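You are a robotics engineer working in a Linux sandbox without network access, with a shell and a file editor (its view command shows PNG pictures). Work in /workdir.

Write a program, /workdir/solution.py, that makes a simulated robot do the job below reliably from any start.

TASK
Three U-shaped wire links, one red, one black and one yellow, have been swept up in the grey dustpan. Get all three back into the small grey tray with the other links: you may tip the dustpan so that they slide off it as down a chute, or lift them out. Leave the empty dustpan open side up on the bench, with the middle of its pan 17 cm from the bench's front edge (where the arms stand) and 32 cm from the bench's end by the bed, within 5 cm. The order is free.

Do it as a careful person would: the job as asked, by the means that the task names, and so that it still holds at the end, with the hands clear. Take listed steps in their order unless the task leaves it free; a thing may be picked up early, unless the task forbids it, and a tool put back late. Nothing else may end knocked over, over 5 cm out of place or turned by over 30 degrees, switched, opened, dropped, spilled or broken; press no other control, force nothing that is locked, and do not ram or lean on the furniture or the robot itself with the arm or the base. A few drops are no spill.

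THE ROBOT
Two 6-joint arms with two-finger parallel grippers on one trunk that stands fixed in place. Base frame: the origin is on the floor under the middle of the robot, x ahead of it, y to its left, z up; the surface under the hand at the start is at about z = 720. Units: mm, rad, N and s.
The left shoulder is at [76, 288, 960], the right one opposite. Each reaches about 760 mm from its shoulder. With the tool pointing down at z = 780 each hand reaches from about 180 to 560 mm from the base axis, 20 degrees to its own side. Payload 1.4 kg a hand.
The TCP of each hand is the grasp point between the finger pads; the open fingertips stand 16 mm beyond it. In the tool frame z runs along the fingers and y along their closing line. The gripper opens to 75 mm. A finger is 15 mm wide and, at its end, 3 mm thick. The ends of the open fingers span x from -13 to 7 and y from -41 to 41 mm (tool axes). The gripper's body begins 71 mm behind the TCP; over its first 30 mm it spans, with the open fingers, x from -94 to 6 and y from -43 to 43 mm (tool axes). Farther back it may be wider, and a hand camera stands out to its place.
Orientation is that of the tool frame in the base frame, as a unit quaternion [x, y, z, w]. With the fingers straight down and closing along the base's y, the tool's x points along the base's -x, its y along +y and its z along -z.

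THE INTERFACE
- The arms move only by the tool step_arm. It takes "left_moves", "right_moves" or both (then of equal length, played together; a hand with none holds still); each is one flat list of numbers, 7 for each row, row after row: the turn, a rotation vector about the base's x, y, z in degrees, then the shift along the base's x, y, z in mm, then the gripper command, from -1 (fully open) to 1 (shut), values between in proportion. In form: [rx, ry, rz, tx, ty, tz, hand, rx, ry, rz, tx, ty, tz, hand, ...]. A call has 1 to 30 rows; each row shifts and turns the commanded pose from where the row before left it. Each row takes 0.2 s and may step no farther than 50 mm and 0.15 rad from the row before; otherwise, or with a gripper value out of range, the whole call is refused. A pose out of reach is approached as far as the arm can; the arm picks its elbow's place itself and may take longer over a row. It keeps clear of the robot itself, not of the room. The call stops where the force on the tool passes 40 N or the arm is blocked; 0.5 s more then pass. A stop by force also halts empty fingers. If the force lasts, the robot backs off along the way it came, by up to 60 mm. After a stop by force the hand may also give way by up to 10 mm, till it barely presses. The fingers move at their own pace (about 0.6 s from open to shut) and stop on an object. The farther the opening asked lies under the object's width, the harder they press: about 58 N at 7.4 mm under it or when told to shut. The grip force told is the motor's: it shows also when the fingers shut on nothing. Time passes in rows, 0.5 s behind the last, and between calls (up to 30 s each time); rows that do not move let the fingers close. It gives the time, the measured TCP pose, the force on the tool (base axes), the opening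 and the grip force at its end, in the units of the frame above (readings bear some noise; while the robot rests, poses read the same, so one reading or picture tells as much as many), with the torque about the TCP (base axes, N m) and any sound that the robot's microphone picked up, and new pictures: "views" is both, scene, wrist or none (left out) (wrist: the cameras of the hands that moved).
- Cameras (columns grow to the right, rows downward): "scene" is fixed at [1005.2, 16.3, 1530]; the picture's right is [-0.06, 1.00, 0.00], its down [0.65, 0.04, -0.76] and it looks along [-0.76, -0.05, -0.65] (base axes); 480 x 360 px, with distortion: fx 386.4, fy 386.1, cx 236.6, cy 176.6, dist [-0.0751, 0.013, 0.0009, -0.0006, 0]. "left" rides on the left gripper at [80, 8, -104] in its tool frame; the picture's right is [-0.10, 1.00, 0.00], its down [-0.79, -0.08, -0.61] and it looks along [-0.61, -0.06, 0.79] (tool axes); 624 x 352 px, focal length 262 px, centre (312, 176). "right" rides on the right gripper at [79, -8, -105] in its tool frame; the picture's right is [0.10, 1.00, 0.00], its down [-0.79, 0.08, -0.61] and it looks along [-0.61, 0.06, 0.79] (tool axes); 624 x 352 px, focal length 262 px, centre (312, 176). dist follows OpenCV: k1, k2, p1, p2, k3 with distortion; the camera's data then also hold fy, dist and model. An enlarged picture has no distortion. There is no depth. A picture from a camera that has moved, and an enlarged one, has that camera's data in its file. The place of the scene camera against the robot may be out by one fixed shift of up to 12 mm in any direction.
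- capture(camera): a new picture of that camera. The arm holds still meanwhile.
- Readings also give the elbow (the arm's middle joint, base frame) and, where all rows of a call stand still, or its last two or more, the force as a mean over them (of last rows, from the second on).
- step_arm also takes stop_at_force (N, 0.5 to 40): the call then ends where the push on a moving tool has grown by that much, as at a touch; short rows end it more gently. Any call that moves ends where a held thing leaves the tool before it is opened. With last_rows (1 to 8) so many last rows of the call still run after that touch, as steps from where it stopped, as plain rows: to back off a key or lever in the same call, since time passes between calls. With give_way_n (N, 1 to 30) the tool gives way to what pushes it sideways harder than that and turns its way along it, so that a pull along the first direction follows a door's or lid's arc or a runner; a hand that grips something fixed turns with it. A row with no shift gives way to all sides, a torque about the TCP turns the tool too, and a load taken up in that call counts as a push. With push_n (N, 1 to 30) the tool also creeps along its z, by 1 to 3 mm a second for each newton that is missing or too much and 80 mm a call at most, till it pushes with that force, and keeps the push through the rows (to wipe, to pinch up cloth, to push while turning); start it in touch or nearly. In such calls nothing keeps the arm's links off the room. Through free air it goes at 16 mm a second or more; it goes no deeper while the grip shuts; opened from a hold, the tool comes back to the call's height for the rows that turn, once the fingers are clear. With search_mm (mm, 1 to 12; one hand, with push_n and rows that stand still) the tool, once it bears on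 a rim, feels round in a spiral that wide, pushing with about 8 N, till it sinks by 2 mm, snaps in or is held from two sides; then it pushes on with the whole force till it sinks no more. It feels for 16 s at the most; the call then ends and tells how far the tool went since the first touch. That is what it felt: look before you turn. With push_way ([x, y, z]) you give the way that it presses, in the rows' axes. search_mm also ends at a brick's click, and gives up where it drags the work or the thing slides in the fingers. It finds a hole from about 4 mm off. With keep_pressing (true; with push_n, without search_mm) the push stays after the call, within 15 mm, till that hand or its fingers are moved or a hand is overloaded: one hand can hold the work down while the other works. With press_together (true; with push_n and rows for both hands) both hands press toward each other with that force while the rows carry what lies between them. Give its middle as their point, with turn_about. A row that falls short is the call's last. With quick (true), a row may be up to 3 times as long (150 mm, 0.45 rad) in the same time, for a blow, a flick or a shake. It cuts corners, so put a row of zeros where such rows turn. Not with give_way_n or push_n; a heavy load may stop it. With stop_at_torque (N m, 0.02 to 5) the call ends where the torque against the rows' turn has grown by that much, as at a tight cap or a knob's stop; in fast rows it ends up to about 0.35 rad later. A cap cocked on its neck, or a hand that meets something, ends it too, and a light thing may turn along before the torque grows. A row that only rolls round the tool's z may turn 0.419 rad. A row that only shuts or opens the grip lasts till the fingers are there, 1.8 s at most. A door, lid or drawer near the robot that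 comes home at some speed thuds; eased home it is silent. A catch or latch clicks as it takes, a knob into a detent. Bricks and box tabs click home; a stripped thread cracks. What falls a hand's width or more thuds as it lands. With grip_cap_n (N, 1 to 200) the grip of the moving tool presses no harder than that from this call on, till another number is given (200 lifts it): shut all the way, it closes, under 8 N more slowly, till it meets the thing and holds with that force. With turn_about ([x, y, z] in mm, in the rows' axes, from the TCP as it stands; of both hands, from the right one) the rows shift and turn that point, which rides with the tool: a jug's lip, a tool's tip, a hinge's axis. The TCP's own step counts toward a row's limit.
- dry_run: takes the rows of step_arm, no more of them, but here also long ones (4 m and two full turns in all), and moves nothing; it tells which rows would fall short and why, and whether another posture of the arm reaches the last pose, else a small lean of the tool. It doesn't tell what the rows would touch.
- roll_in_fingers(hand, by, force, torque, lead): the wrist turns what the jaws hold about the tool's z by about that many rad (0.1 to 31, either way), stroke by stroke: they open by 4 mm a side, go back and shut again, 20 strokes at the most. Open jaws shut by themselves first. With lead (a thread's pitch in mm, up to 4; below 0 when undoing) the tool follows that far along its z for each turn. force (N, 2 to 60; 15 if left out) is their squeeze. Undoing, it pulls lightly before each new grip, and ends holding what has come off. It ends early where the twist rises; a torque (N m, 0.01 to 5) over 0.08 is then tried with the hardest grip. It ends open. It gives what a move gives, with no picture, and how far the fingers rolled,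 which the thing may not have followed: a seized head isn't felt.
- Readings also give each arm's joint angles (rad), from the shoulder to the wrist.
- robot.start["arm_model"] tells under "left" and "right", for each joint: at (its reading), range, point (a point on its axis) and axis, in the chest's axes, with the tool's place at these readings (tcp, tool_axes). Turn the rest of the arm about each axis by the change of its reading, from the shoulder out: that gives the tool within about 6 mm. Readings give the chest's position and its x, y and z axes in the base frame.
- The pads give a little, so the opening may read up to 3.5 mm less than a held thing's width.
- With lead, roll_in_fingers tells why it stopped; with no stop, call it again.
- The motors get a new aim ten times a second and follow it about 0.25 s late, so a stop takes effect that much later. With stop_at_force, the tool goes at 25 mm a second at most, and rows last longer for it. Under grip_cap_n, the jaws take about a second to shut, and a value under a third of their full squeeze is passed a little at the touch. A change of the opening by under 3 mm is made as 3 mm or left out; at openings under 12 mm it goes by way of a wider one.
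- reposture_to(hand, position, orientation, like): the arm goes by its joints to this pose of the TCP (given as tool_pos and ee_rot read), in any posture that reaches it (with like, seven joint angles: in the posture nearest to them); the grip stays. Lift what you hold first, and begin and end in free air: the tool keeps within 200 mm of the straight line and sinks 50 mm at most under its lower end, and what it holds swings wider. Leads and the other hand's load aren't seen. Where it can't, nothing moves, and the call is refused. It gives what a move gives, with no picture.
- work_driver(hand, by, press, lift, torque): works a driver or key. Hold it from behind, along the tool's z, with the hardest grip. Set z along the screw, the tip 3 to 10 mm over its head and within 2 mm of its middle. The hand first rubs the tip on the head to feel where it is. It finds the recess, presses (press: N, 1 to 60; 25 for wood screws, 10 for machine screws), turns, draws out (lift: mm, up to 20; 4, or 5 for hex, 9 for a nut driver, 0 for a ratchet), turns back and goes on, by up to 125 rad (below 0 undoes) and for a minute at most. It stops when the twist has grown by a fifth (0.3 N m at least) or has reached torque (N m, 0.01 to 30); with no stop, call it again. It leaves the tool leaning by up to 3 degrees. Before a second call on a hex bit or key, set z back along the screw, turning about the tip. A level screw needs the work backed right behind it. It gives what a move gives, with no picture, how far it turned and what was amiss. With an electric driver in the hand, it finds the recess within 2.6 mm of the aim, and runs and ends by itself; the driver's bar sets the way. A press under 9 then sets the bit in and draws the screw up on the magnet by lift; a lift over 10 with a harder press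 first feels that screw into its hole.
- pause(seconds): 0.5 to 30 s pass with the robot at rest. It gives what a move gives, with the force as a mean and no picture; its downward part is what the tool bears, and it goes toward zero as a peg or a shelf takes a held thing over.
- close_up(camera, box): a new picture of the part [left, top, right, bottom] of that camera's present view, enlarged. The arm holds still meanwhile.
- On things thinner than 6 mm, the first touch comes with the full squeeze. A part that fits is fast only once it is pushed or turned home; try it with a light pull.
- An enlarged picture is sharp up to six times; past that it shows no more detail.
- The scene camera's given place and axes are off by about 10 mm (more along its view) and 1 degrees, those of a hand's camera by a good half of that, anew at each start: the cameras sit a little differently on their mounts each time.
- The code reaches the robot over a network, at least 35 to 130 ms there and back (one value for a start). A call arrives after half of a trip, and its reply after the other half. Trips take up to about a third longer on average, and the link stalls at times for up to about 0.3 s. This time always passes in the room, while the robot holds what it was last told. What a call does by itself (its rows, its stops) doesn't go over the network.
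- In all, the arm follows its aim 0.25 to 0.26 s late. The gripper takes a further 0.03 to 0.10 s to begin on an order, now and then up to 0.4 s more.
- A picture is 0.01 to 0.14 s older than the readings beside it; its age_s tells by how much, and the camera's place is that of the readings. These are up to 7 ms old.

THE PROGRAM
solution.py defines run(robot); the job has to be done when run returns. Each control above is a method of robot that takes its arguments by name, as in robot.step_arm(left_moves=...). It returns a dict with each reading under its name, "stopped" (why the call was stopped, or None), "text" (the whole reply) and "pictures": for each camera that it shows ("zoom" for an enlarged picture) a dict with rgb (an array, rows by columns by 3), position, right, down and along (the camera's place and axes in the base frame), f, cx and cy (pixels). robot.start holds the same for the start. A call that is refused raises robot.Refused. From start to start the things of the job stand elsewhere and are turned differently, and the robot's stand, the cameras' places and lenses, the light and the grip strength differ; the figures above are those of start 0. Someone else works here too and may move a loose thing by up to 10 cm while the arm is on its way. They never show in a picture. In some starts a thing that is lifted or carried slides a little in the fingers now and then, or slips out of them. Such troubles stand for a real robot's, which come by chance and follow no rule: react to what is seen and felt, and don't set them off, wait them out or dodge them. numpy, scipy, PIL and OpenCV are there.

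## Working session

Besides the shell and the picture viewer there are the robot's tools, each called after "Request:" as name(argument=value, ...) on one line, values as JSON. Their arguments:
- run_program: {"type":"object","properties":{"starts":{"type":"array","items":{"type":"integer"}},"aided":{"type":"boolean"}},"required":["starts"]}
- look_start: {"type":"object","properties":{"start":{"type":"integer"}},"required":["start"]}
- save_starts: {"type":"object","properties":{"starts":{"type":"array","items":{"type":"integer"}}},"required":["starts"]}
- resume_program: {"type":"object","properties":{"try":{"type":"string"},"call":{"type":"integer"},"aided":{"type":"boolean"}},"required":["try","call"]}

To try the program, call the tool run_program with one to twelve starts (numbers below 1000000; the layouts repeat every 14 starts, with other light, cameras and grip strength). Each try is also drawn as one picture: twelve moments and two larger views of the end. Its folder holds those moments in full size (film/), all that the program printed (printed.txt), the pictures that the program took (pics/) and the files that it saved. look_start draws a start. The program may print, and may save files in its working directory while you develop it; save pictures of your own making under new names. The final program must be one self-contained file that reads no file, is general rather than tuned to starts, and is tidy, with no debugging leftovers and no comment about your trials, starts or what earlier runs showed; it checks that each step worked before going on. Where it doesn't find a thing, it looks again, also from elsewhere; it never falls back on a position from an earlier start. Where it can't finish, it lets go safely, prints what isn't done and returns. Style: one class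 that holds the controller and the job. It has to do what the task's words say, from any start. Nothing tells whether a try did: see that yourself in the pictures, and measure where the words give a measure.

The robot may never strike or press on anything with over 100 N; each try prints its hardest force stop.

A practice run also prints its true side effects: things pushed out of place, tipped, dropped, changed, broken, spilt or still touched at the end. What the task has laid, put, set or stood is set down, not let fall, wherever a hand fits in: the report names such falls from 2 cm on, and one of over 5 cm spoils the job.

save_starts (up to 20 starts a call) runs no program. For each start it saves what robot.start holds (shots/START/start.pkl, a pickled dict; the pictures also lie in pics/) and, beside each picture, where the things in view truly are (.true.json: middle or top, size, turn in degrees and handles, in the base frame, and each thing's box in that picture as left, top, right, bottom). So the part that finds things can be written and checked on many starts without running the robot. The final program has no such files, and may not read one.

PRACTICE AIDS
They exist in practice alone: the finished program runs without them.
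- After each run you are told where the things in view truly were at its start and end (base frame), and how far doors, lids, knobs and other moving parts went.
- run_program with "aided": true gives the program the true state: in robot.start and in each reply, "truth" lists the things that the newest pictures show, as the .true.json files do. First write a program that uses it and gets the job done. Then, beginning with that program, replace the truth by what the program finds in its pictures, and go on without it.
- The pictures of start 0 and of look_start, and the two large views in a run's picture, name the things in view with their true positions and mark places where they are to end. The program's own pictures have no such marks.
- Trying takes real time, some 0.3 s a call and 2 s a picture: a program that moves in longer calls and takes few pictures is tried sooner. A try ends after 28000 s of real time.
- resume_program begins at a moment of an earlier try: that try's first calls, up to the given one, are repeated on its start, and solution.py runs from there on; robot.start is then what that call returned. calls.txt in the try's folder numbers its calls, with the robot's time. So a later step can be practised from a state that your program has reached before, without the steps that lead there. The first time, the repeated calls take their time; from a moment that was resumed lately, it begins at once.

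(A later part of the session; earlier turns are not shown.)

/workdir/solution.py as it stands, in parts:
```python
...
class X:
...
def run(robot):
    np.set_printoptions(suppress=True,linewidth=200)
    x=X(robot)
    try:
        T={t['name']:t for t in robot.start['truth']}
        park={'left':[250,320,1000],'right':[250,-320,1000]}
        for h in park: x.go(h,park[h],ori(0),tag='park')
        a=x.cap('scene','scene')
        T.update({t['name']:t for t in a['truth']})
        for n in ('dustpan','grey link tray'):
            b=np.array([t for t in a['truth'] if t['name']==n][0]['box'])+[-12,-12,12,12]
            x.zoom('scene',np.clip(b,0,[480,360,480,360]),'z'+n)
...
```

Request:
run_program(starts=[1,2,7,10], aided=true)

```text
start 1: the program crashed; ended at 6 s after 3 calls; force stops 0; side effects: none; picture: runs/004_start1/film.png
truly, at the start (base frame, mm): narrow red wire link middle [400.0, -124.0, 725.0], turned -90.0 degrees; grey link tray middle [316.0, 126.0, 731.0], turned -117.0 degrees; narrow black wire link middle [350.0, -104.0, 725.0], turned -90.0 degrees; narrow yellow wire link middle [300.0, -124.0, 725.0], turned -90.0 degrees; dustpan middle [350.0, -168.0, 752.0], turned 90.0 degrees; bench front top [300.0, 0.0, 720.0], turned -90.0 degrees; wide orange wire link middle [261.0, 88.0, 725.0], turned 8.0 degrees; wide grey wire link middle [284.0, 135.0, 725.0], turned -15.0 degrees; wide white wire link middle [308.0, 182.0, 725.0], turned -38.0 degrees; 8 cm straight yellow wire middle [570.0, -235.0, 732.0]; large cross-head screwdriver middle [671.0, -384.0, 733.0], turned 2.0 degrees; 8 cm gently bent dark blue wire middle [614.0, -231.0, 731.0]; charging cable plug middle [458.0, 161.0, 723.0], turned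 -78.0 degrees; combination pliers middle [662.0, -280.0, 737.0], turned -7.0 degrees; combination pliers handle middle [655.0, -265.0, 737.0], turned to 0.0 degrees (shut 0.0, open 32.0); 7 cm J-shaped black wire middle [648.0, -213.0, 735.0]
truly, at the end (base frame, mm): narrow red wire link middle [400.0, -124.0, 725.0], turned -90.0 degrees; grey link tray middle [316.0, 126.0, 731.0], turned -117.0 degrees; narrow black wire link middle [350.0, -104.0, 725.0], turned -90.0 degrees; narrow yellow wire link middle [300.0, -124.0, 725.0], turned -90.0 degrees; dustpan middle [350.0, -168.0, 752.0], turned 90.0 degrees; bench front top [300.0, 0.0, 720.0], turned -90.0 degrees; wide white wire link middle [308.0, 182.0, 725.0], turned -38.0 degrees; white charging cable middle [451.0, 349.0, 749.0]; wide grey wire link middle [284.0, 135.0, 725.0], turned -15.0 degrees; wide orange wire link middle [261.0, 88.0, 725.0], turned 8.0 degrees; white charger middle [490.0, 469.0, 771.0], turned -77.0 degrees; charging cable plug middle [458.0, 161.0, 723.0], turned -78.0 degrees; black lamp cord middle [296.0, 601.0, 738.0]; pink plastic scrap middle [508.0, 418.0, 722.0], turned -30.0 degrees; power strip middle [478.0, 522.0, 735.0], turned -77.0 degrees; empty blister pack middle [553.0, 342.0, 725.0], turned -28.0 degrees
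truly, parts that move: combination pliers handle turns from 0 (shut) to 32 (open) degrees: 0 at the start, 0 to 0 on the way, 0 at the end
park left [ 250.  320. 1000.] err [-1.7  1.6  1.1] lag [ -5.  -3. -11.   4.  -9.  -9.] sg [-1. -1. -1.  1.  1. -1.] None []
park right [ 250. -320. 1000.] err [-2.   1.6  0.6] lag [-3.  1.  2.  6.  1. -3.] sg [ 1. -1.  1.  1.  1.  1.] None []
Traceback (most recent call last):
  File "solution.py", line 70, in run
    b=np.array([t for t in a['truth'] if t['name']==n][0]['box'])+[-12,-12,12,12]
               ~~~~~~~~~~~~~~~~~~~~~~~~~~~~~~~~~~~~~~~~~~^^^^^^^
KeyError: 'box'

start 2: the program crashed; ended at 5 s after 3 calls; force stops 0; side effects: none; picture: runs/004_start2/film.png
truly, at the start (base frame, mm): narrow red wire link middle [400.0, -74.0, 725.0], turned -90.0 degrees; grey link tray middle [275.0, 255.0, 731.0], turned 120.0 degrees; narrow black wire link middle [350.0, -54.0, 725.0], turned -90.0 degrees; narrow yellow wire link middle [300.0, -74.0, 725.0], turned -90.0 degrees; dustpan middle [350.0, -118.0, 752.0], turned 90.0 degrees; bench front top [300.0, 50.0, 720.0], turned -90.0 degrees; wide white wire link middle [326.0, 231.0, 725.0], turned -161.0 degrees; charging cable plug middle [458.0, 211.0, 723.0], turned -78.0 degrees; wide grey wire link middle [300.0, 277.0, 725.0], turned -138.0 degrees; breaker lever middle [588.0, 101.0, 779.0], turned to -22.0 degrees (shut -22.0, open 22.0); yellow feed lead middle [626.0, 113.0, 780.0]; white charging cable middle [451.0, 399.0, 749.0]; long-nose pliers middle [630.0, 198.0, 737.0], turned -8.0 degrees; green rocker switch middle [600.0, 9.0, 765.0], turned to -8.0 degrees (shut -8.0, open 8.0); long-nose pliers handle middle [623.0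, 229.0, 737.0], turned to 4.0 degrees (shut 0.0, open 32.0); empty blister pack middle [553.0, 392.0, 725.0], turned -28.0 degrees
truly, at the end (base frame, mm): narrow red wire link middle [400.0, -74.0, 725.0], turned -90.0 degrees; grey link tray middle [275.0, 255.0, 731.0], turned 120.0 degrees; narrow black wire link middle [350.0, -54.0, 725.0], turned -90.0 degrees; narrow yellow wire link middle [300.0, -74.0, 725.0], turned -90.0 degrees; dustpan middle [350.0, -118.0, 752.0], turned 90.0 degrees; bench front top [300.0, 50.0, 720.0], turned -90.0 degrees; wide grey wire link middle [300.0, 277.0, 725.0], turned -138.0 degrees; wide white wire link middle [326.0, 231.0, 725.0], turned -161.0 degrees; white charging cable middle [451.0, 399.0, 749.0]; charging cable plug middle [458.0, 211.0, 723.0], turned -78.0 degrees; white charger middle [490.0, 519.0, 771.0], turned -77.0 degrees; pink plastic scrap middle [508.0, 468.0, 722.0], turned -30.0 degrees; empty blister pack middle [553.0, 392.0, 725.0], turned -28.0 degrees; black lamp cord middle [296.0, 651.0, 738.0]; power strip middle [478.0, 572.0, 735.0], turned -77.0 degrees; black plug middle [471.0, 601.0, 759.0], turned -77.0 degrees
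truly, parts that move: breaker lever turns from -22 (shut) to 22 (open) degrees: -22 at the start, -22 to -22 on the way, -22 at the end; green rocker switch turns from -8 (shut) to 8 (open) degrees: -8 at the start, -8 to -8 on the way, -8 at the end; long-nose pliers handle turns from 0 (shut) to 32 (open) degrees: 4 at the start, 4 to 4 on the way, 4 at the end
park left [ 250.  320. 1000.] err [-2.2  0.8  0.1] lag [-3. -1.  1.  7. -1. -3.] sg [-1. -1.  1.  1.  1. -1.] None []
park right [ 250. -320. 1000.] err [-0.1 -1.4  0.5] lag [-3. -7.  8. -6. -9. -1.] sg [-1. -1.  1. -1. -1. -1.] None []
Traceback (most recent call last):
  File "solution.py", line 70, in run
    b=np.array([t for t in a['truth'] if t['name']==n][0]['box'])+[-12,-12,12,12]
               ~~~~~~~~~~~~~~~~~~~~~~~~~~~~~~~~~~~~~~~~~~^^^^^^^
KeyError: 'box'

start 7: the program crashed; ended at 5 s after 3 calls; force stops 0; side effects: none; picture: runs/004_start7/film.png
truly, at the start (base frame, mm): narrow red wire link middle [400.0, -24.0, 725.0], turned -90.0 degrees; grey link tray middle [332.0, 282.0, 731.0], turned 9.0 degrees; narrow black wire link middle [350.0, -4.0, 725.0], turned -90.0 degrees; narrow yellow wire link middle [300.0, -24.0, 725.0], turned -90.0 degrees; dustpan middle [350.0, -68.0, 752.0], turned 90.0 degrees; bench front top [300.0, 100.0, 720.0], turned -90.0 degrees; wide white wire link middle [291.0, 243.0, 725.0], turned 88.0 degrees; wide grey wire link middle [343.0, 251.0, 725.0], turned 111.0 degrees; wide orange wire link middle [395.0, 260.0, 725.0], turned 134.0 degrees; charging cable plug middle [458.0, 261.0, 723.0], turned -78.0 degrees; breaker lever middle [588.0, 151.0, 779.0], turned to -22.0 degrees (shut -22.0, open 22.0); 8 cm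 straight yellow wire middle [570.0, -135.0, 732.0]; green rocker switch middle [600.0, 59.0, 765.0], turned to -8.0 degrees (shut -8.0, open 8.0); yellow feed lead middle [626.0, 163.0, 780.0]; red switch lead middle [608.0, 88.0, 752.0]; 8 cm gently bent dark blue wire middle [614.0, -131.0, 731.0]
truly, at the end (base frame, mm): narrow red wire link middle [400.0, -24.0, 725.0], turned -90.0 degrees; grey link tray middle [332.0, 282.0, 731.0], turned 9.0 degrees; narrow black wire link middle [350.0, -4.0, 725.0], turned -90.0 degrees; narrow yellow wire link middle [300.0, -24.0, 725.0], turned -90.0 degrees; dustpan middle [350.0, -68.0, 752.0], turned 90.0 degrees; bench front top [300.0, 100.0, 720.0], turned -90.0 degrees; wide white wire link middle [291.0, 243.0, 725.0], turned 88.0 degrees; wide grey wire link middle [343.0, 251.0, 725.0], turned 111.0 degrees; wide orange wire link middle [395.0, 260.0, 725.0], turned 134.0 degrees; white charging cable middle [451.0, 449.0, 749.0]; charging cable plug middle [458.0, 261.0, 723.0], turned -78.0 degrees; white charger middle [490.0, 569.0, 771.0], turned -77.0 degrees; empty blister pack middle [553.0, 442.0, 725.0], turned -28.0 degrees; pink plastic scrap middle [508.0, 518.0, 722.0], turned -30.0 degrees; breaker lever middle [588.0, 151.0, 779.0], turned to -22.0 degrees (shut -22.0, open 22.0)
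truly, parts that move: breaker lever turns from -22 (shut) to 22 (open) degrees: -22 at the start, -22 to -22 on the way, -22 at the end; green rocker switch turns from -8 (shut) to 8 (open) degrees: -8 at the start, -8 to -8 on the way, -8 at the end
park left [ 250.  320. 1000.] err [-1.1 -0.8  0. ] lag [ -7.  -8.   6.   5.   3. -13.] sg [-1. -1.  1.  1.  1. -1.] None []
park right [ 250. -320. 1000.] err [-2.2 -0.4  0.3] lag [-1. -7.  6.  2.  5.  1.] sg [-1. -1.  1.  1.  1. -1.] None []
Traceback (most recent call last):
  File "solution.py", line 70, in run
    b=np.array([t for t in a['truth'] if t['name']==n][0]['box'])+[-12,-12,12,12]
               ~~~~~~~~~~~~~~~~~~~~~~~~~~~~~~~~~~~~~~~~~~^^^^^^^
KeyError: 'box'

start 10: the program crashed; ended at 6 s after 3 calls; force stops 0; side effects: none; picture: runs/004_start10/film.png
truly, at the start (base frame, mm): narrow red wire link middle [450.0, -124.0, 725.0], turned -90.0 degrees; grey link tray middle [282.0, 112.0, 731.0], turned 178.0 degrees; narrow black wire link middle [400.0, -104.0, 725.0], turned -90.0 degrees; narrow yellow wire link middle [350.0, -124.0, 725.0], turned -90.0 degrees; dustpan middle [400.0, -168.0, 752.0], turned 90.0 degrees; bench front top [350.0, 0.0, 720.0], turned -90.0 degrees; wide white wire link middle [329.0, 143.0, 725.0], turned -103.0 degrees; wide grey wire link middle [277.0, 145.0, 725.0], turned -80.0 degrees; charging cable plug middle [508.0, 161.0, 723.0], turned -78.0 degrees; breaker lever middle [638.0, 51.0, 779.0], turned to -22.0 degrees (shut -22.0, open 22.0); 8 cm straight yellow wire middle [620.0, -235.0, 732.0]; white charging cable middle [501.0, 349.0, 749.0]; green rocker switch middle [650.0, -41.0, 765.0], turned to -8.0 degrees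 (shut -8.0, open 8.0); yellow feed lead middle [676.0, 63.0, 780.0]; red switch lead middle [658.0, -12.0, 752.0]; long-nose pliers middle [680.0, 148.0, 737.0], turned -8.0 degrees
truly, at the end (base frame, mm): narrow red wire link middle [450.0, -124.0, 725.0], turned -90.0 degrees; grey link tray middle [282.0, 112.0, 731.0], turned 178.0 degrees; narrow black wire link middle [400.0, -104.0, 725.0], turned -90.0 degrees; narrow yellow wire link middle [350.0, -124.0, 725.0], turned -90.0 degrees; dustpan middle [400.0, -168.0, 752.0], turned 90.0 degrees; bench front top [350.0, 0.0, 720.0], turned -90.0 degrees; wide grey wire link middle [277.0, 145.0, 725.0], turned -80.0 degrees; wide white wire link middle [329.0, 143.0, 725.0], turned -103.0 degrees; white charging cable middle [501.0, 349.0, 749.0]; black lamp cord middle [346.0, 601.0, 738.0]; white charger middle [540.0, 469.0, 771.0], turned -77.0 degrees; charging cable plug middle [508.0, 161.0, 723.0], turned -78.0 degrees; pink plastic scrap middle [558.0, 418.0, 722.0], turned -30.0 degrees; power strip middle [528.0, 522.0, 735.0], turned -77.0 degrees; right bench drawer middle [443.0, -229.0, 618.0], slid to 0.0 (shut 0.0, open 340.0); empty blister pack middle [603.0, 342.0, 725.0], turned -28.0 degrees
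truly, parts that move: breaker lever turns from -22 (shut) to 22 (open) degrees: -22 at the start, -22 to -22 on the way, -22 at the end; green rocker switch turns from -8 (shut) to 8 (open) degrees: -8 at the start, -8 to -8 on the way, -8 at the end; right bench drawer slides from 0 (shut) to 340 (open) mm: 0 at the start, 0 to 0 on the way, 0 at the end
park left [ 250.  320. 1000.] err [-1.7  2.   0.5] lag [ -1.  -8. -10.   2.  -5.  -3.] sg [-1. -1. -1.  1.  1. -1.] None []
park right [ 250. -320. 1000.] err [-1.1  0.6 -0.2] lag [-9. -5.  3.  9.  1. -7.] sg [-1. -1.  1.  1.  1. -1.] None []
Traceback (most recent call last):
  File "solution.py", line 70, in run
    b=np.array([t for t in a['truth'] if t['name']==n][0]['box'])+[-12,-12,12,12]
               ~~~~~~~~~~~~~~~~~~~~~~~~~~~~~~~~~~~~~~~~~~^^^^^^^
KeyError: 'box'
```

```bash
cd /workdir; python3 - <<'E'
s=open('solution.py').read()
s=s.replace("""            b=np.array([t for t in a['truth'] if t['name']==n][0]['box'])+[-12,-12,12,12]
""","""            P=a['pictures']['scene']; d=np.array(T[n]['centre'])-P['position']; z=d@P['along']
            u,v=P['cx']+P['f']*(d@P['right'])/z,P['cy']+P['f']*(d@P['down'])/z
            w=P['f']/z*(215 if n=='dustpan' else 125)
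            b=np.array([u-w,v-.75*w,u+w,v+.75*w])
""")
s=s.replace("    x=X(robot)\n","    import sys; sys.stdout=open('out.txt','w',buffering=1)\n    x=X(robot)\n")
open('solution.py','w').write(s)
E
```

```text
(no output)
```

Request:
run_program(starts=[1,2,7,10], aided=true)

```text
start 1: the program ran to its end; ended at 68 s after 29 calls; force stops 0; side effects: none; picture: runs/005_start1/film.png
truly, at the start (base frame, mm): narrow red wire link middle [400.0, -124.0, 725.0], turned -90.0 degrees; grey link tray middle [316.0, 126.0, 731.0], turned -117.0 degrees; narrow black wire link middle [350.0, -104.0, 725.0], turned -90.0 degrees; narrow yellow wire link middle [300.0, -124.0, 725.0], turned -90.0 degrees; dustpan middle [350.0, -168.0, 752.0], turned 90.0 degrees; bench front top [300.0, 0.0, 720.0], turned -90.0 degrees; wide orange wire link middle [261.0, 88.0, 725.0], turned 8.0 degrees; wide grey wire link middle [284.0, 135.0, 725.0], turned -15.0 degrees; wide white wire link middle [308.0, 182.0, 725.0], turned -38.0 degrees; 8 cm straight yellow wire middle [570.0, -235.0, 732.0]; large cross-head screwdriver middle [671.0, -384.0, 733.0], turned 2.0 degrees; 8 cm gently bent dark blue wire middle [614.0, -231.0, 731.0]; charging cable plug middle [458.0, 161.0, 723.0], turned -78.0 degrees; combination pliers middle [662.0, -280.0, 737.0], turned -7.0 degrees; combination pliers handle middle [655.0, -265.0, 737.0], turned to 0.0 degrees (shut 0.0, open 32.0); 7 cm J-shaped black wire middle [648.0, -213.0, 735.0]
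truly, at the end (base frame, mm): narrow red wire link middle [400.0, -124.0, 725.0], turned -90.0 degrees; grey link tray middle [316.0, 126.0, 731.0], turned -117.0 degrees; narrow black wire link middle [350.0, -104.0, 725.0], turned -90.0 degrees; narrow yellow wire link middle [300.0, -124.0, 725.0], turned -90.0 degrees; dustpan middle [350.0, -168.0, 752.0], turned 90.0 degrees; bench front top [300.0, 0.0, 720.0], turned -90.0 degrees; wide white wire link middle [308.0, 182.0, 725.0], turned -38.0 degrees; white charging cable middle [451.0, 349.0, 749.0]; wide grey wire link middle [284.0, 135.0, 725.0], turned -15.0 degrees; wide orange wire link middle [261.0, 88.0, 725.0], turned 8.0 degrees; white charger middle [490.0, 469.0, 771.0], turned -77.0 degrees; charging cable plug middle [458.0, 161.0, 723.0], turned -78.0 degrees; black lamp cord middle [296.0, 601.0, 738.0]; power strip middle [478.0, 522.0, 735.0], turned -77.0 degrees; empty blister pack middle [553.0, 342.0, 725.0], turned -28.0 degrees; 8 cm straight yellow wire middle [570.0, -235.0, 732.0]
truly, parts that move: combination pliers handle turns from 0 (shut) to 32 (open) degrees: 0 at the start, 0 to 0 on the way, 0 at the end; green rocker switch turns from -8 (shut) to 8 (open) degrees: -8 at the start, -8 to -8 on the way, -8 at the end; breaker lever turns from -22 (shut) to 22 (open) degrees: -22 at the start, -22 to -22 on the way, -22 at the end; long-nose pliers handle turns from 0 (shut) to 32 (open) degrees: 4 at the start, 4 to 4 on the way, 4 at the end

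start 2: the program ran to its end; ended at 69 s after 29 calls; force stops 0; side effects: none; picture: runs/005_start2/film.png
truly, at the start (base frame, mm): narrow red wire link middle [400.0, -74.0, 725.0], turned -90.0 degrees; grey link tray middle [275.0, 255.0, 731.0], turned 120.0 degrees; narrow black wire link middle [350.0, -54.0, 725.0], turned -90.0 degrees; narrow yellow wire link middle [300.0, -74.0, 725.0], turned -90.0 degrees; dustpan middle [350.0, -118.0, 752.0], turned 90.0 degrees; bench front top [300.0, 50.0, 720.0], turned -90.0 degrees; wide white wire link middle [326.0, 231.0, 725.0], turned -161.0 degrees; charging cable plug middle [458.0, 211.0, 723.0], turned -78.0 degrees; wide grey wire link middle [300.0, 277.0, 725.0], turned -138.0 degrees; breaker lever middle [588.0, 101.0, 779.0], turned to -22.0 degrees (shut -22.0, open 22.0); yellow feed lead middle [626.0, 113.0, 780.0]; white charging cable middle [451.0, 399.0, 749.0]; long-nose pliers middle [630.0, 198.0, 737.0], turned -8.0 degrees; green rocker switch middle [600.0, 9.0, 765.0], turned to -8.0 degrees (shut -8.0, open 8.0); long-nose pliers handle middle [623.0, 229.0, 737.0], turned to 4.0 degrees (shut 0.0, open 32.0); empty blister pack middle [553.0, 392.0, 725.0], turned -28.0 degrees
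truly, at the end (base frame, mm): narrow red wire link middle [400.0, -74.0, 725.0], turned -90.0 degrees; grey link tray middle [275.0, 255.0, 731.0], turned 120.0 degrees; narrow black wire link middle [350.0, -54.0, 725.0], turned -90.0 degrees; narrow yellow wire link middle [300.0, -74.0, 725.0], turned -90.0 degrees; dustpan middle [350.0, -118.0, 752.0], turned 90.0 degrees; bench front top [300.0, 50.0, 720.0], turned -90.0 degrees; wide orange wire link middle [273.0, 322.0, 725.0], turned -115.0 degrees; wide grey wire link middle [300.0, 277.0, 725.0], turned -138.0 degrees; wide white wire link middle [326.0, 231.0, 725.0], turned -161.0 degrees; white charging cable middle [451.0, 399.0, 749.0]; charging cable plug middle [458.0, 211.0, 723.0], turned -78.0 degrees; white charger middle [490.0, 519.0, 771.0], turned -77.0 degrees; empty blister pack middle [553.0, 392.0, 725.0], turned -28.0 degrees; black lamp cord middle [296.0, 651.0, 738.0]; power strip middle [478.0, 572.0, 735.0], turned -77.0 degrees; black plug middle [471.0, 601.0, 759.0], turned -77.0 degrees
truly, parts that move: breaker lever turns from -22 (shut) to 22 (open) degrees: -22 at the start, -22 to -22 on the way, -22 at the end; green rocker switch turns from -8 (shut) to 8 (open) degrees: -8 at the start, -8 to -8 on the way, -8 at the end; long-nose pliers handle turns from 0 (shut) to 32 (open) degrees: 4 at the start, 4 to 4 on the way, 4 at the end; combination pliers handle turns from 0 (shut) to 32 (open) degrees: 0 at the start, 0 to 0 on the way, 0 at the end

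start 7: the program ran to its end; ended at 67 s after 29 calls; force stops 0; side effects: none; picture: runs/005_start7/film.png
truly, at the start (base frame, mm): narrow red wire link middle [400.0, -24.0, 725.0], turned -90.0 degrees; grey link tray middle [332.0, 282.0, 731.0], turned 9.0 degrees; narrow black wire link middle [350.0, -4.0, 725.0], turned -90.0 degrees; narrow yellow wire link middle [300.0, -24.0, 725.0], turned -90.0 degrees; dustpan middle [350.0, -68.0, 752.0], turned 90.0 degrees; bench front top [300.0, 100.0, 720.0], turned -90.0 degrees; wide white wire link middle [291.0, 243.0, 725.0], turned 88.0 degrees; wide grey wire link middle [343.0, 251.0, 725.0], turned 111.0 degrees; wide orange wire link middle [395.0, 260.0, 725.0], turned 134.0 degrees; charging cable plug middle [458.0, 261.0, 723.0], turned -78.0 degrees; breaker lever middle [588.0, 151.0, 779.0], turned to -22.0 degrees (shut -22.0, open 22.0); 8 cm straight yellow wire middle [570.0, -135.0, 732.0]; green rocker switch middle [600.0, 59.0, 765.0], turned to -8.0 degrees (shut -8.0, open 8.0); yellow feed lead middle [626.0, 163.0, 780.0]; red switch lead middle [608.0, 88.0, 752.0]; 8 cm gently bent dark blue wire middle [614.0, -131.0, 731.0]
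truly, at the end (base frame, mm): narrow red wire link middle [400.0, -24.0, 725.0], turned -90.0 degrees; grey link tray middle [332.0, 278.0, 731.0], turned 10.0 degrees; narrow black wire link middle [350.0, -4.0, 725.0], turned -90.0 degrees; narrow yellow wire link middle [300.0, -24.0, 725.0], turned -90.0 degrees; dustpan middle [350.0, -68.0, 752.0], turned 90.0 degrees; bench front top [300.0, 100.0, 720.0], turned -90.0 degrees; wide white wire link middle [292.0, 239.0, 725.0], turned 89.0 degrees; wide grey wire link middle [344.0, 248.0, 725.0], turned 111.0 degrees; wide orange wire link middle [395.0, 258.0, 725.0], turned 135.0 degrees; white charging cable middle [451.0, 449.0, 749.0]; charging cable plug middle [458.0, 261.0, 723.0], turned -78.0 degrees; white charger middle [490.0, 569.0, 771.0], turned -77.0 degrees; empty blister pack middle [553.0, 442.0, 725.0], turned -28.0 degrees; breaker lever middle [588.0, 151.0, 779.0], turned to -22.0 degrees (shut -22.0, open 22.0)
truly, parts that move: breaker lever turns from -22 (shut) to 22 (open) degrees: -22 at the start, -22 to -22 on the way, -22 at the end; green rocker switch turns from -8 (shut) to 8 (open) degrees: -8 at the start, -8 to -8 on the way, -8 at the end; long-nose pliers handle turns from 0 (shut) to 32 (open) degrees: 4 at the start, 4 to 4 on the way, 4 at the end; combination pliers handle turns from 0 (shut) to 32 (open) degrees: 0 at the start, 0 to 0 on the way, 0 at the end

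start 10: the program ran to its end; ended at 67 s after 29 calls; force stops 0; side effects: none; picture: runs/005_start10/film.png
truly, at the start (base frame, mm): narrow red wire link middle [450.0, -124.0, 725.0], turned -90.0 degrees; grey link tray middle [282.0, 112.0, 731.0], turned 178.0 degrees; narrow black wire link middle [400.0, -104.0, 725.0], turned -90.0 degrees; narrow yellow wire link middle [350.0, -124.0, 725.0], turned -90.0 degrees; dustpan middle [400.0, -168.0, 752.0], turned 90.0 degrees; bench front top [350.0, 0.0, 720.0], turned -90.0 degrees; wide white wire link middle [329.0, 143.0, 725.0], turned -103.0 degrees; wide grey wire link middle [277.0, 145.0, 725.0], turned -80.0 degrees; charging cable plug middle [508.0, 161.0, 723.0], turned -78.0 degrees; breaker lever middle [638.0, 51.0, 779.0], turned to -22.0 degrees (shut -22.0, open 22.0); 8 cm straight yellow wire middle [620.0, -235.0, 732.0]; white charging cable middle [501.0, 349.0, 749.0]; green rocker switch middle [650.0, -41.0, 765.0], turned to -8.0 degrees (shut -8.0, open 8.0); yellow feed lead middle [676.0, 63.0, 780.0]; red switch lead middle [658.0, -12.0, 752.0]; long-nose pliers middle [680.0, 148.0, 737.0], turned -8.0 degrees
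truly, at the end (base frame, mm): narrow red wire link middle [450.0, -124.0, 725.0], turned -90.0 degrees; grey link tray middle [282.0, 112.0, 731.0], turned 178.0 degrees; narrow black wire link middle [400.0, -104.0, 725.0], turned -90.0 degrees; narrow yellow wire link middle [350.0, -124.0, 725.0], turned -90.0 degrees; dustpan middle [400.0, -168.0, 752.0], turned 90.0 degrees; bench front top [350.0, 0.0, 720.0], turned -90.0 degrees; wide orange wire link middle [224.0, 145.0, 725.0], turned -57.0 degrees; wide grey wire link middle [277.0, 145.0, 725.0], turned -80.0 degrees; wide white wire link middle [329.0, 143.0, 725.0], turned -103.0 degrees; white charging cable middle [501.0, 349.0, 749.0]; black lamp cord middle [346.0, 601.0, 738.0]; white charger middle [540.0, 469.0, 771.0], turned -77.0 degrees; charging cable plug middle [508.0, 161.0, 723.0], turned -78.0 degrees; power strip middle [528.0, 522.0, 735.0], turned -77.0 degrees; right bench drawer middle [443.0, -229.0, 618.0], slid to 0.0 (shut 0.0, open 340.0); empty blister pack middle [603.0, 342.0, 725.0], turned -28.0 degrees
truly, parts that move: breaker lever turns from -22 (shut) to 22 (open) degrees: -22 at the start, -22 to -22 on the way, -22 at the end; green rocker switch turns from -8 (shut) to 8 (open) degrees: -8 at the start, -8 to -8 on the way, -8 at the end; right bench drawer slides from 0 (shut) to 340 (open) mm: 0 at the start, 0 to 0 on the way, 0 at the end; combination pliers handle turns from 0 (shut) to 32 (open) degrees: 0 at the start, 0 to 0 on the way, 0 at the end
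```

```bash
cd /workdir/runs; cut -c1-200 005_start7/out.txt; grep -E "^(tray|small|unr)" 005_start2/out.txt | cut -c1-200; cat > ../dev/sheet.py <<'E'
import pickle,sys,numpy as np
from PIL import Image,ImageDraw
def pics(run):
    log=pickle.load(open(f'/workdir/runs/{run}/log.pkl','rb'))[0]
    out=[]
    for tag,s,h in log[1:]:
        for c,p in (s.get('pictures') or {}).items(): out.append((tag,c,p,s))
    return out
def sheet(ims,cols,path='/tmp/v.png',scale=1.0):
    ims=[Image.fromarray(np.ascontiguousarray(i)) for i in ims]
    ims=[i.resize((int(i.width*scale),int(i.height*scale)),Image.LANCZOS) for i in ims]
    w=max(i.width for i in ims);h=max(i.height for i in ims)
    W=Image.new('RGB',(w*cols,h*((len(ims)+cols-1)//cols)))
    for k,i in enumerate(ims): W.paste(i,((k%cols)*w,(k//cols)*h))
    W.save(path)
if __name__=='__main__':
    P=pics(sys.argv[1]); print([(i,t,c) for i,(t,c,p,s) in enumerate(P)])
    sheet([p['rgb'] for t,c,p,s in P if c!='zoom'],3,scale=0.75)
E
python3 ../dev/sheet.py 005_start7
```

```text
park left [ 250.  320. 1000.] err [-1.1 -0.8  0. ] lag [ -7.  -8.   6.   5.   3. -13.] sg [-1. -1.  1.  1.  1. -1.] None []
park right [ 250. -320. 1000.] err [-1.8  0.   0.5] lag [-5. -4.  5.  4.  3. -1.] sg [-1. -1.  1.  1.  1. -1.] None []
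panhigh right [350. -44. 915.] err [-0.4  0.   0.3] lag [  3.  15. -14.  10.   3.  -6.] sg [ 1.  1. -1.  1.  0. -1.] None []
pan right [350.  -4. 835.] err [ 0.1  1.2 -0.6] lag [ 2.  7. -5. -5.  1.  0.] sg [ 1.  1. -1. -1.  0.  1.] None []
pan right [400. -24. 775.] err [ 1.   0.3 -0.1] lag [ -3.  14. -14.   1.  -3.  -4.] sg [-1.  1. -1. -1. -1. -1.] None []
pan right [300. -24. 775.] err [-0.9 -1.4 -2.3] lag [ 5. -9. -5.  7. -1.  6.] sg [ 1. -1.  1. -1.  0.  1.] None []
small right [303. -26. 772.] err [-0.5 -1.4 -0.1] lag [ -3.  11. -10.   2.   4.  -0.] sg [-1.  1. -1.  1.  1. -1.] None []
small right [298. -21. 769.] err [2.2 0.8 0.1] lag [ 7. 12. -8. -0.  3. 11.] sg [ 1.  1. -1. -1.  0.  1.] None []
small right [298. -21. 775.] err [-0.5 -0.6 -0.1] lag [  4. -10. -12.   9.   1.   2.] sg [ 1. -1. -1.  1.  0.  1.] None []
lip right [350.  66. 780.] err [-0.9 -1.4  0.5] lag [  4.  24. -31.  19.  -3.   5.] sg [ 1.  1. -1.  1. -1.  1.] None []
up right [350.  66. 835.] err [-1. -1. -2.] lag [  3. -16. -10.   4.  -4.  -6.] sg [ 0. -1. -1.  1.  0. -1.] None []
turn right [350.  66. 835.] err [ 0.  -0.3 -2.7] lag [ -3. -17.   8.  -4.  -1.   7.] sg [-1. -1.  1. -1. -1.  1.] None []
tray right [332. 282. 789.] err [0.6 1.8 3.6] lag [  3.  16. -10.  -2.   3.   4.] sg [ 1.  1. -1. -1.  1.  1.] None []
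small right [327. 278. 784.] err [-1.8 -2.5 -6.4] lag [  4. -14.  -8.   4.   5.   3.] sg [ 1. -1.  1. -1.  1.  0.] None []
small right [332. 282. 779.] err [ 0.7 -0.3  2.3] lag [ -3.  17. -13.   8.   6.  -5.] sg [-1.  1. -1.  1.  0. -1.] None []
back right [350.  -4. 895.] err [-1.8 -0.2 -1.9] lag [ -5. -13. -14.   7.   7.  -9.] sg [-1. -1. -1.  1.  1. -1.] None []
handle right [ 350. -187.  899.] err [ 0.2 -1.5 -0.1] lag [-2. -4. -0.  1. -2. -6.] sg [-1. -1.  1. -1.  1. -1.] None []
handle right [ 350. -187.  819.] err [-2.3 -0.6 -0.8] lag [ 1. 13.  1. -4. -6.  3.] sg [ 1.  1.  1. -1. -1.  1.] None []
park right [ 250. -320. 1000.] err [-0.9  0.2  0.7] lag [ -4.  -2. -13.   8.  -5.   2.] sg [-1. -1. -1.  1. -1.  1.] None []
trayhigh left [362. 282. 894.] err [ 0.2 -0.5  0. ] lag [  3.  12. -10.  -5.   3.   1.] sg [ 1.  1. -1. -1.  0.  1.] None []
tray left [332. 282. 779.] err [-1.1  1.8 -1.1] lag [ 9.  7.  8. -8.  2. -1.] sg [ 1.  1.  1. -1.  0. -1.] None []
pan left [300.  56. 835.] err [-0.7  0.8 -0.1] lag [  5.  12. -11.   6.   3.   2.] sg [ 1.  1. -1.  1.  0.  1.] None []
pan left [300.  46. 775.] err [-2.3  1.6 -0.3] lag [ 1. 16. -3. -3.  1.  3.] sg [ 1.  1.  1. -1.  0.  1.] None []
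pan left [300. -24. 775.] err [ 1.5 -0.3  0.8] lag [ 8. 11. -6. -7. -1.  6.] sg [ 1.  1. -1. -1. -1.  1.] None []
up left [300.  56. 835.] err [-1.8  0.7 -1.7] lag [ -3. -11.   1.  11.  11.  -7.] sg [-1. -1.  1.  1.  1. -1.] None []
park left [ 250.  320. 1000.] err [0.1 0.1 1.6] lag [-8. -6. -6.  5. -2.  6.] sg [-1. -1. -1.  1.  1.  1.] None []
small right [303. -76. 772.] err [0.5 1.5 0.2] lag [-5. 11. -7. -5.  5. -6.] sg [-1.  1. -1. -1.  1. -1.] None []
small right [298. -71. 769.] err [-1.4 -0.6 -1.3] lag [ 3. 10.  4. -3.  5.  5.] sg [ 1.  1.  1. -1.  1.  1.] None []
small right [298. -71. 775.] err [-0.8 -0.3 -0.3] lag [  2. -13.  -8.   4.   3.  -9.] sg [ 0. -1. -1.  1.  1. -1.] None []
tray right [275. 255. 789.] err [1.3 3.4 3.4] lag [ 4. 13. -7.  5.  5.  2.] sg [ 1.  1. -1. -1.  1.  1.] None []
small right [270. 251. 784.] err [ 0.9 -1.8 -3.2] lag [  7. -11.  -7.  10.   3. -10.] sg [ 1. -1.  1. -1.  1. -1.] None []
small right [275. 255. 779.] err [1.4 0.3 4.6] lag [ -2.  25. -24.  23.  -3.  -5.] sg [-1.  1. -1.  1. -1. -1.] None []
trayhigh left [305. 255. 894.] err [-1.3 -0.3 -1.9] lag [ 3.  6.  6. -6. -2.  7.] sg [ 1.  1.  1. -1. -1.  1.] None []
tray left [275. 255. 779.] err [-2.3  0.3 -1.6] lag [ 5.  7.  4. -5.  3. -5.] sg [ 1.  1.  1. -1.  0. -1.] None []
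[(0, 'scene', 'scene'), (1, 'zdustpan', 'zoom'), (2, 'zgrey link tray', 'zoom'), (3, 'panhigh', 'right'), (4, 'pan', 'right'), (5, 'pan', 'right'), (6, 'pan', 'right'), (7, 'lip', 'right'), (8, 'tray', 'scene'), (9, 'tray', 'right'), (10, 'handle', 'right'), (11, 'handle', 'right'), (12, 'trayhigh', 'left'), (13, 'tray', 'left'), (14, 'pan', 'left'), (15, 'pan', 'left'), (16, 'pan', 'left')]
```

View /tmp/v.png

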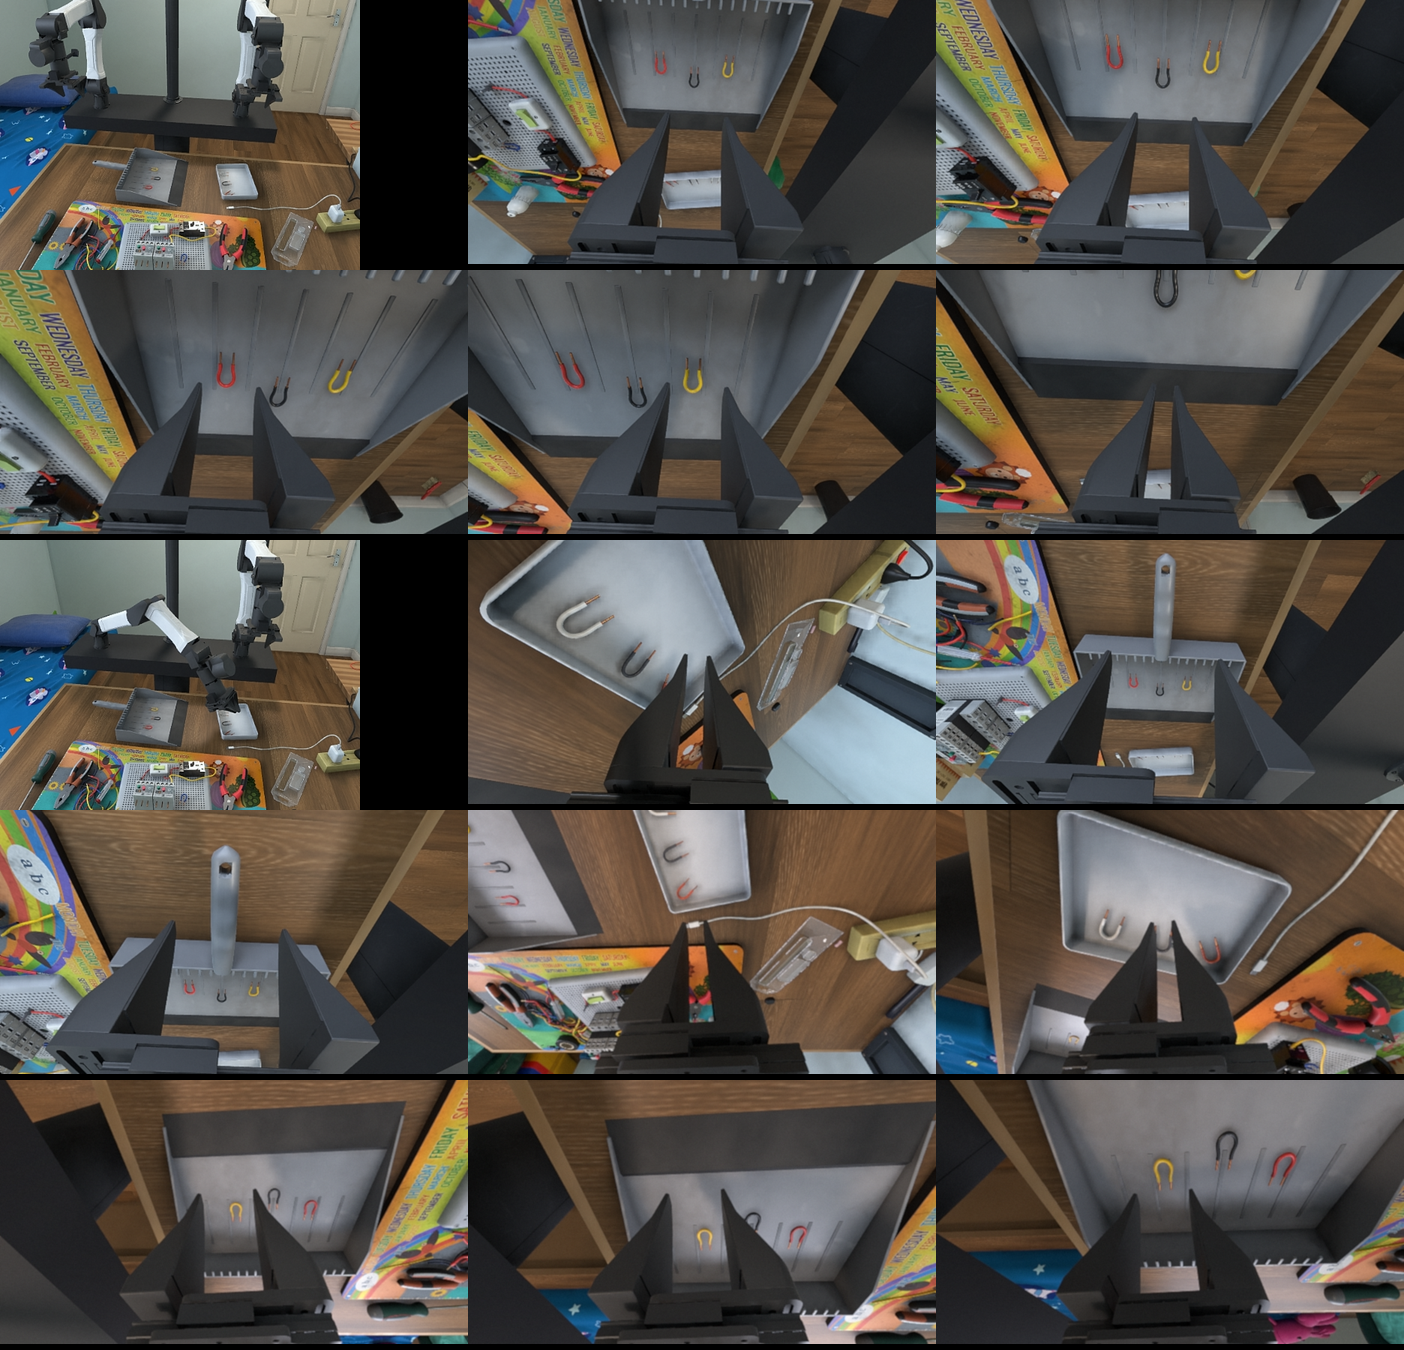

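```bash
cd /workdir/dev; python3 -c "
from sheet import *
a=pics('005_start10');b=pics('005_start2')
sheet([a[1][2]['rgb'][40:320],b[1][2]['rgb'][40:320]],1,scale=2.4)
"
python3 - <<'E'
import json,numpy as np
np.set_printoptions(suppress=True,precision=1)
c=json.load(open('/workdir/runs/002_start0/pics/001_zoom.json'))
def bp(u,v,z):
    d=np.array(c['along'])+np.array(c['right'])*(u-c['cx'])/c['f']+np.array(c['down'])*(v-c['cy'])/c['f']
    p=np.array(c['position']);return p+d*(z-p[2])/d[2]
o=np.array([350,-104,0])-bp(308,176,725)*[1,1,0]
print(o)
for n,u,v,z in [('yel',292,132,725),('red',278,220,725),('backtop1',206,41,780),('backtop2',150,255,780),('knee1',260,43,780),('knee2',210,257,780),('end1',420,84,726),('end2',410,300,726),('lipf1',431,86,720),('lipf2',423,304,720),('lipb1',384,82,723),('lipb2',366,292,723),('botback2',157,290,720),('hend',36,127,772),('hroot',180,139,766),('rib',230,99,723),('rib',318,102,723),('rib',213,173,723)]:
    print(n,bp(u,v,z)+o)
E
```

```text
[  2.7 -28.2   0. ]
yel [ 298.5 -124.3  725. ]
red [ 400.3 -125.2  725. ]
backtop1 [ 237.9 -210.9  780. ]
backtop2 [ 481.9 -214.1  780. ]
knee1 [ 237.4 -159.3  780. ]
knee2 [ 480.8 -166.6  780. ]
end1 [229.5  -5.9 726. ]
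end2 [474.1  -7.9 726. ]
lipf1 [225.8   5.  720. ]
lipf2 [473.3   2.9 720. ]
lipb1 [226.1 -41.3 723. ]
lipb2 [466.8 -44.3 723. ]
botback2 [ 473.7 -217.4  720. ]
hend [ 348.3 -345.2  772. ]
hroot [ 349.  -216.6  766. ]
rib [ 258.3 -189.2  723. ]
rib [ 256.9 -103.7  723. ]
rib [ 350.3 -190.7  723. ]
```

View /tmp/v.png

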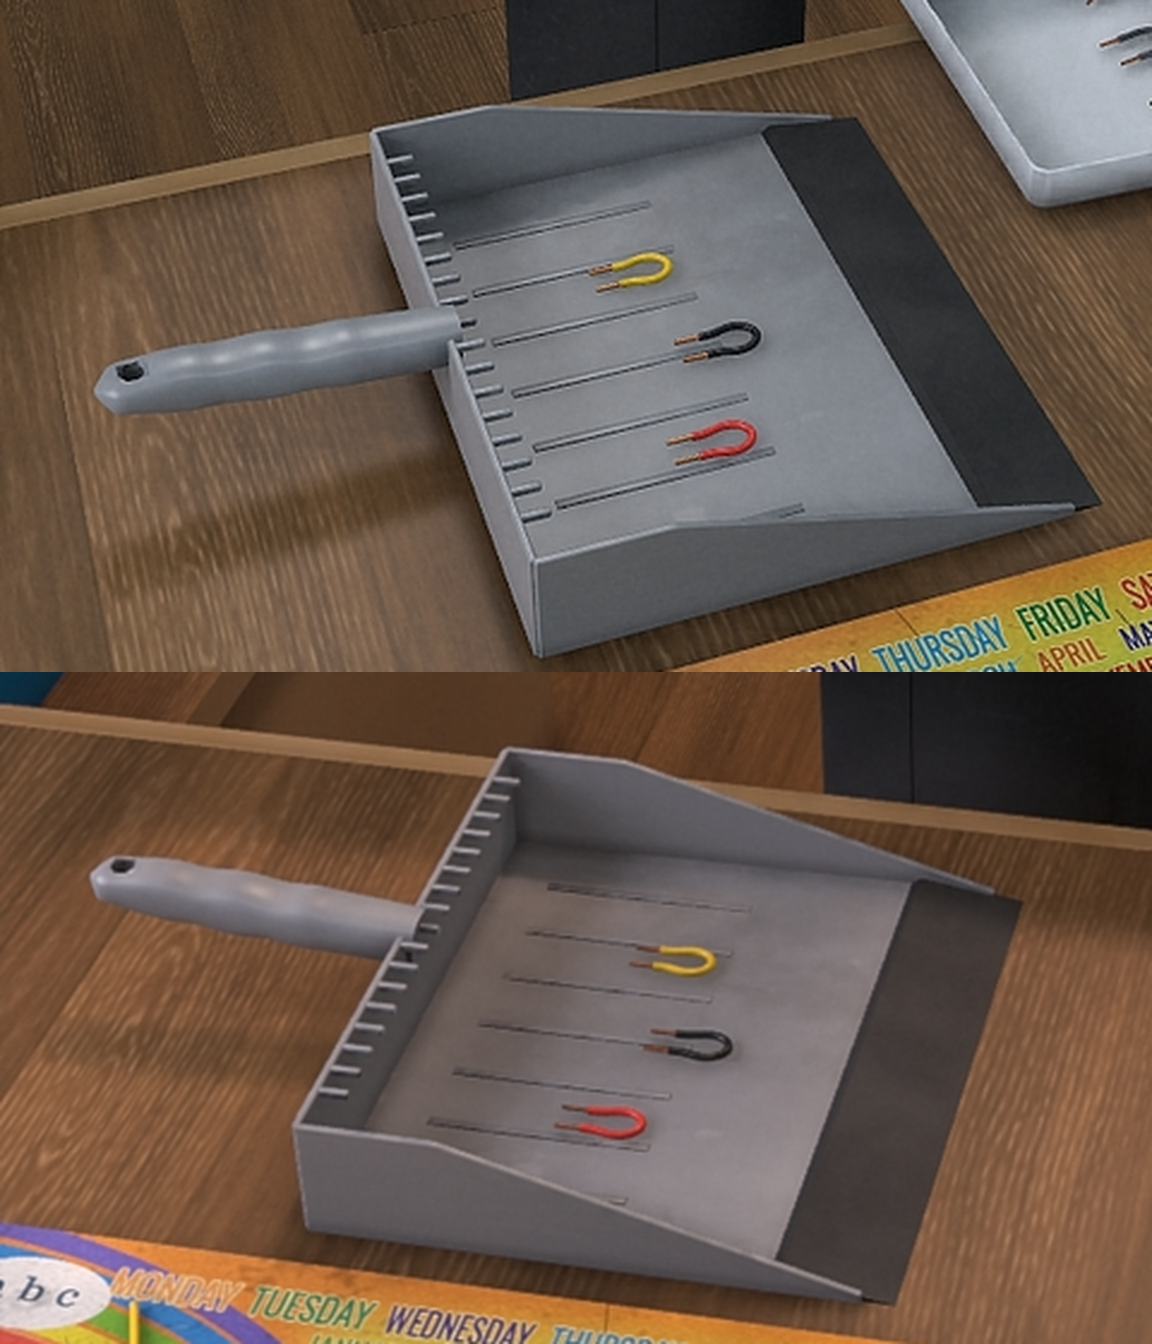

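```bash
cd /workdir/dev; cat > o1.py <<'E'
import pickle,numpy as np,cv2
from sheet import *
def ortho(p,xs,ys,z):
    X,Y=np.meshgrid(xs,ys,indexing='ij'); d=np.stack([X,Y,0*X+z],-1)-p['position']
    a=d@p['right']/(d@p['along']);b=d@p['down']/(d@p['along'])
    if 'dist' in p:
        k=p['dist'];r2=a*a+b*b;s=1+k[0]*r2+k[1]*r2*r2;a=a*s;b=b*s
    return cv2.remap(p['rgb'],(p['cx']+p['f']*a).astype('f4'),(p['cy']+p['f']*b).astype('f4'),cv2.INTER_LINEAR)
if __name__=='__main__':
    ims=[]
    for i in range(14):
        d=pickle.load(open(f'../shots/{i}/start.pkl','rb'))
        print(i,[('dist' in d['pictures'][c],d['pictures'][c]['f']) for c in ('scene','left','right')],end='; ')
        ims.append(ortho(d['pictures']['scene'],np.arange(0,700,3),np.arange(-750,600,3),720))
    sheet(ims,3)
E
python3 o1.py
```

```text
0 [(True, 386.4), (False, 261.5), (False, 261.5)]; 1 [(True, 430.4), (False, 261.5), (False, 261.5)]; 2 [(True, 451.2), (False, 261.5), (False, 261.5)]; 3 [(True, 383.4), (False, 261.5), (False, 261.5)]; 4 [(True, 389.2), (False, 261.5), (False, 261.5)]; 5 [(True, 451.2), (False, 261.5), (False, 261.5)]; 6 [(True, 402.5), (False, 261.5), (False, 261.5)]; 7 [(True, 374.1), (False, 261.5), (False, 261.5)]; 8 [(True, 413.9), (False, 261.5), (False, 261.5)]; 9 [(True, 371.2), (False, 261.5), (False, 261.5)]; 10 [(True, 428.2), (False, 261.5), (False, 261.5)]; 11 [(True, 374.2), (False, 261.5), (False, 261.5)]; 12 [(True, 397.1), (False, 261.5), (False, 261.5)]; 13 [(True, 398.9), (False, 261.5), (False, 261.5)]; 
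```

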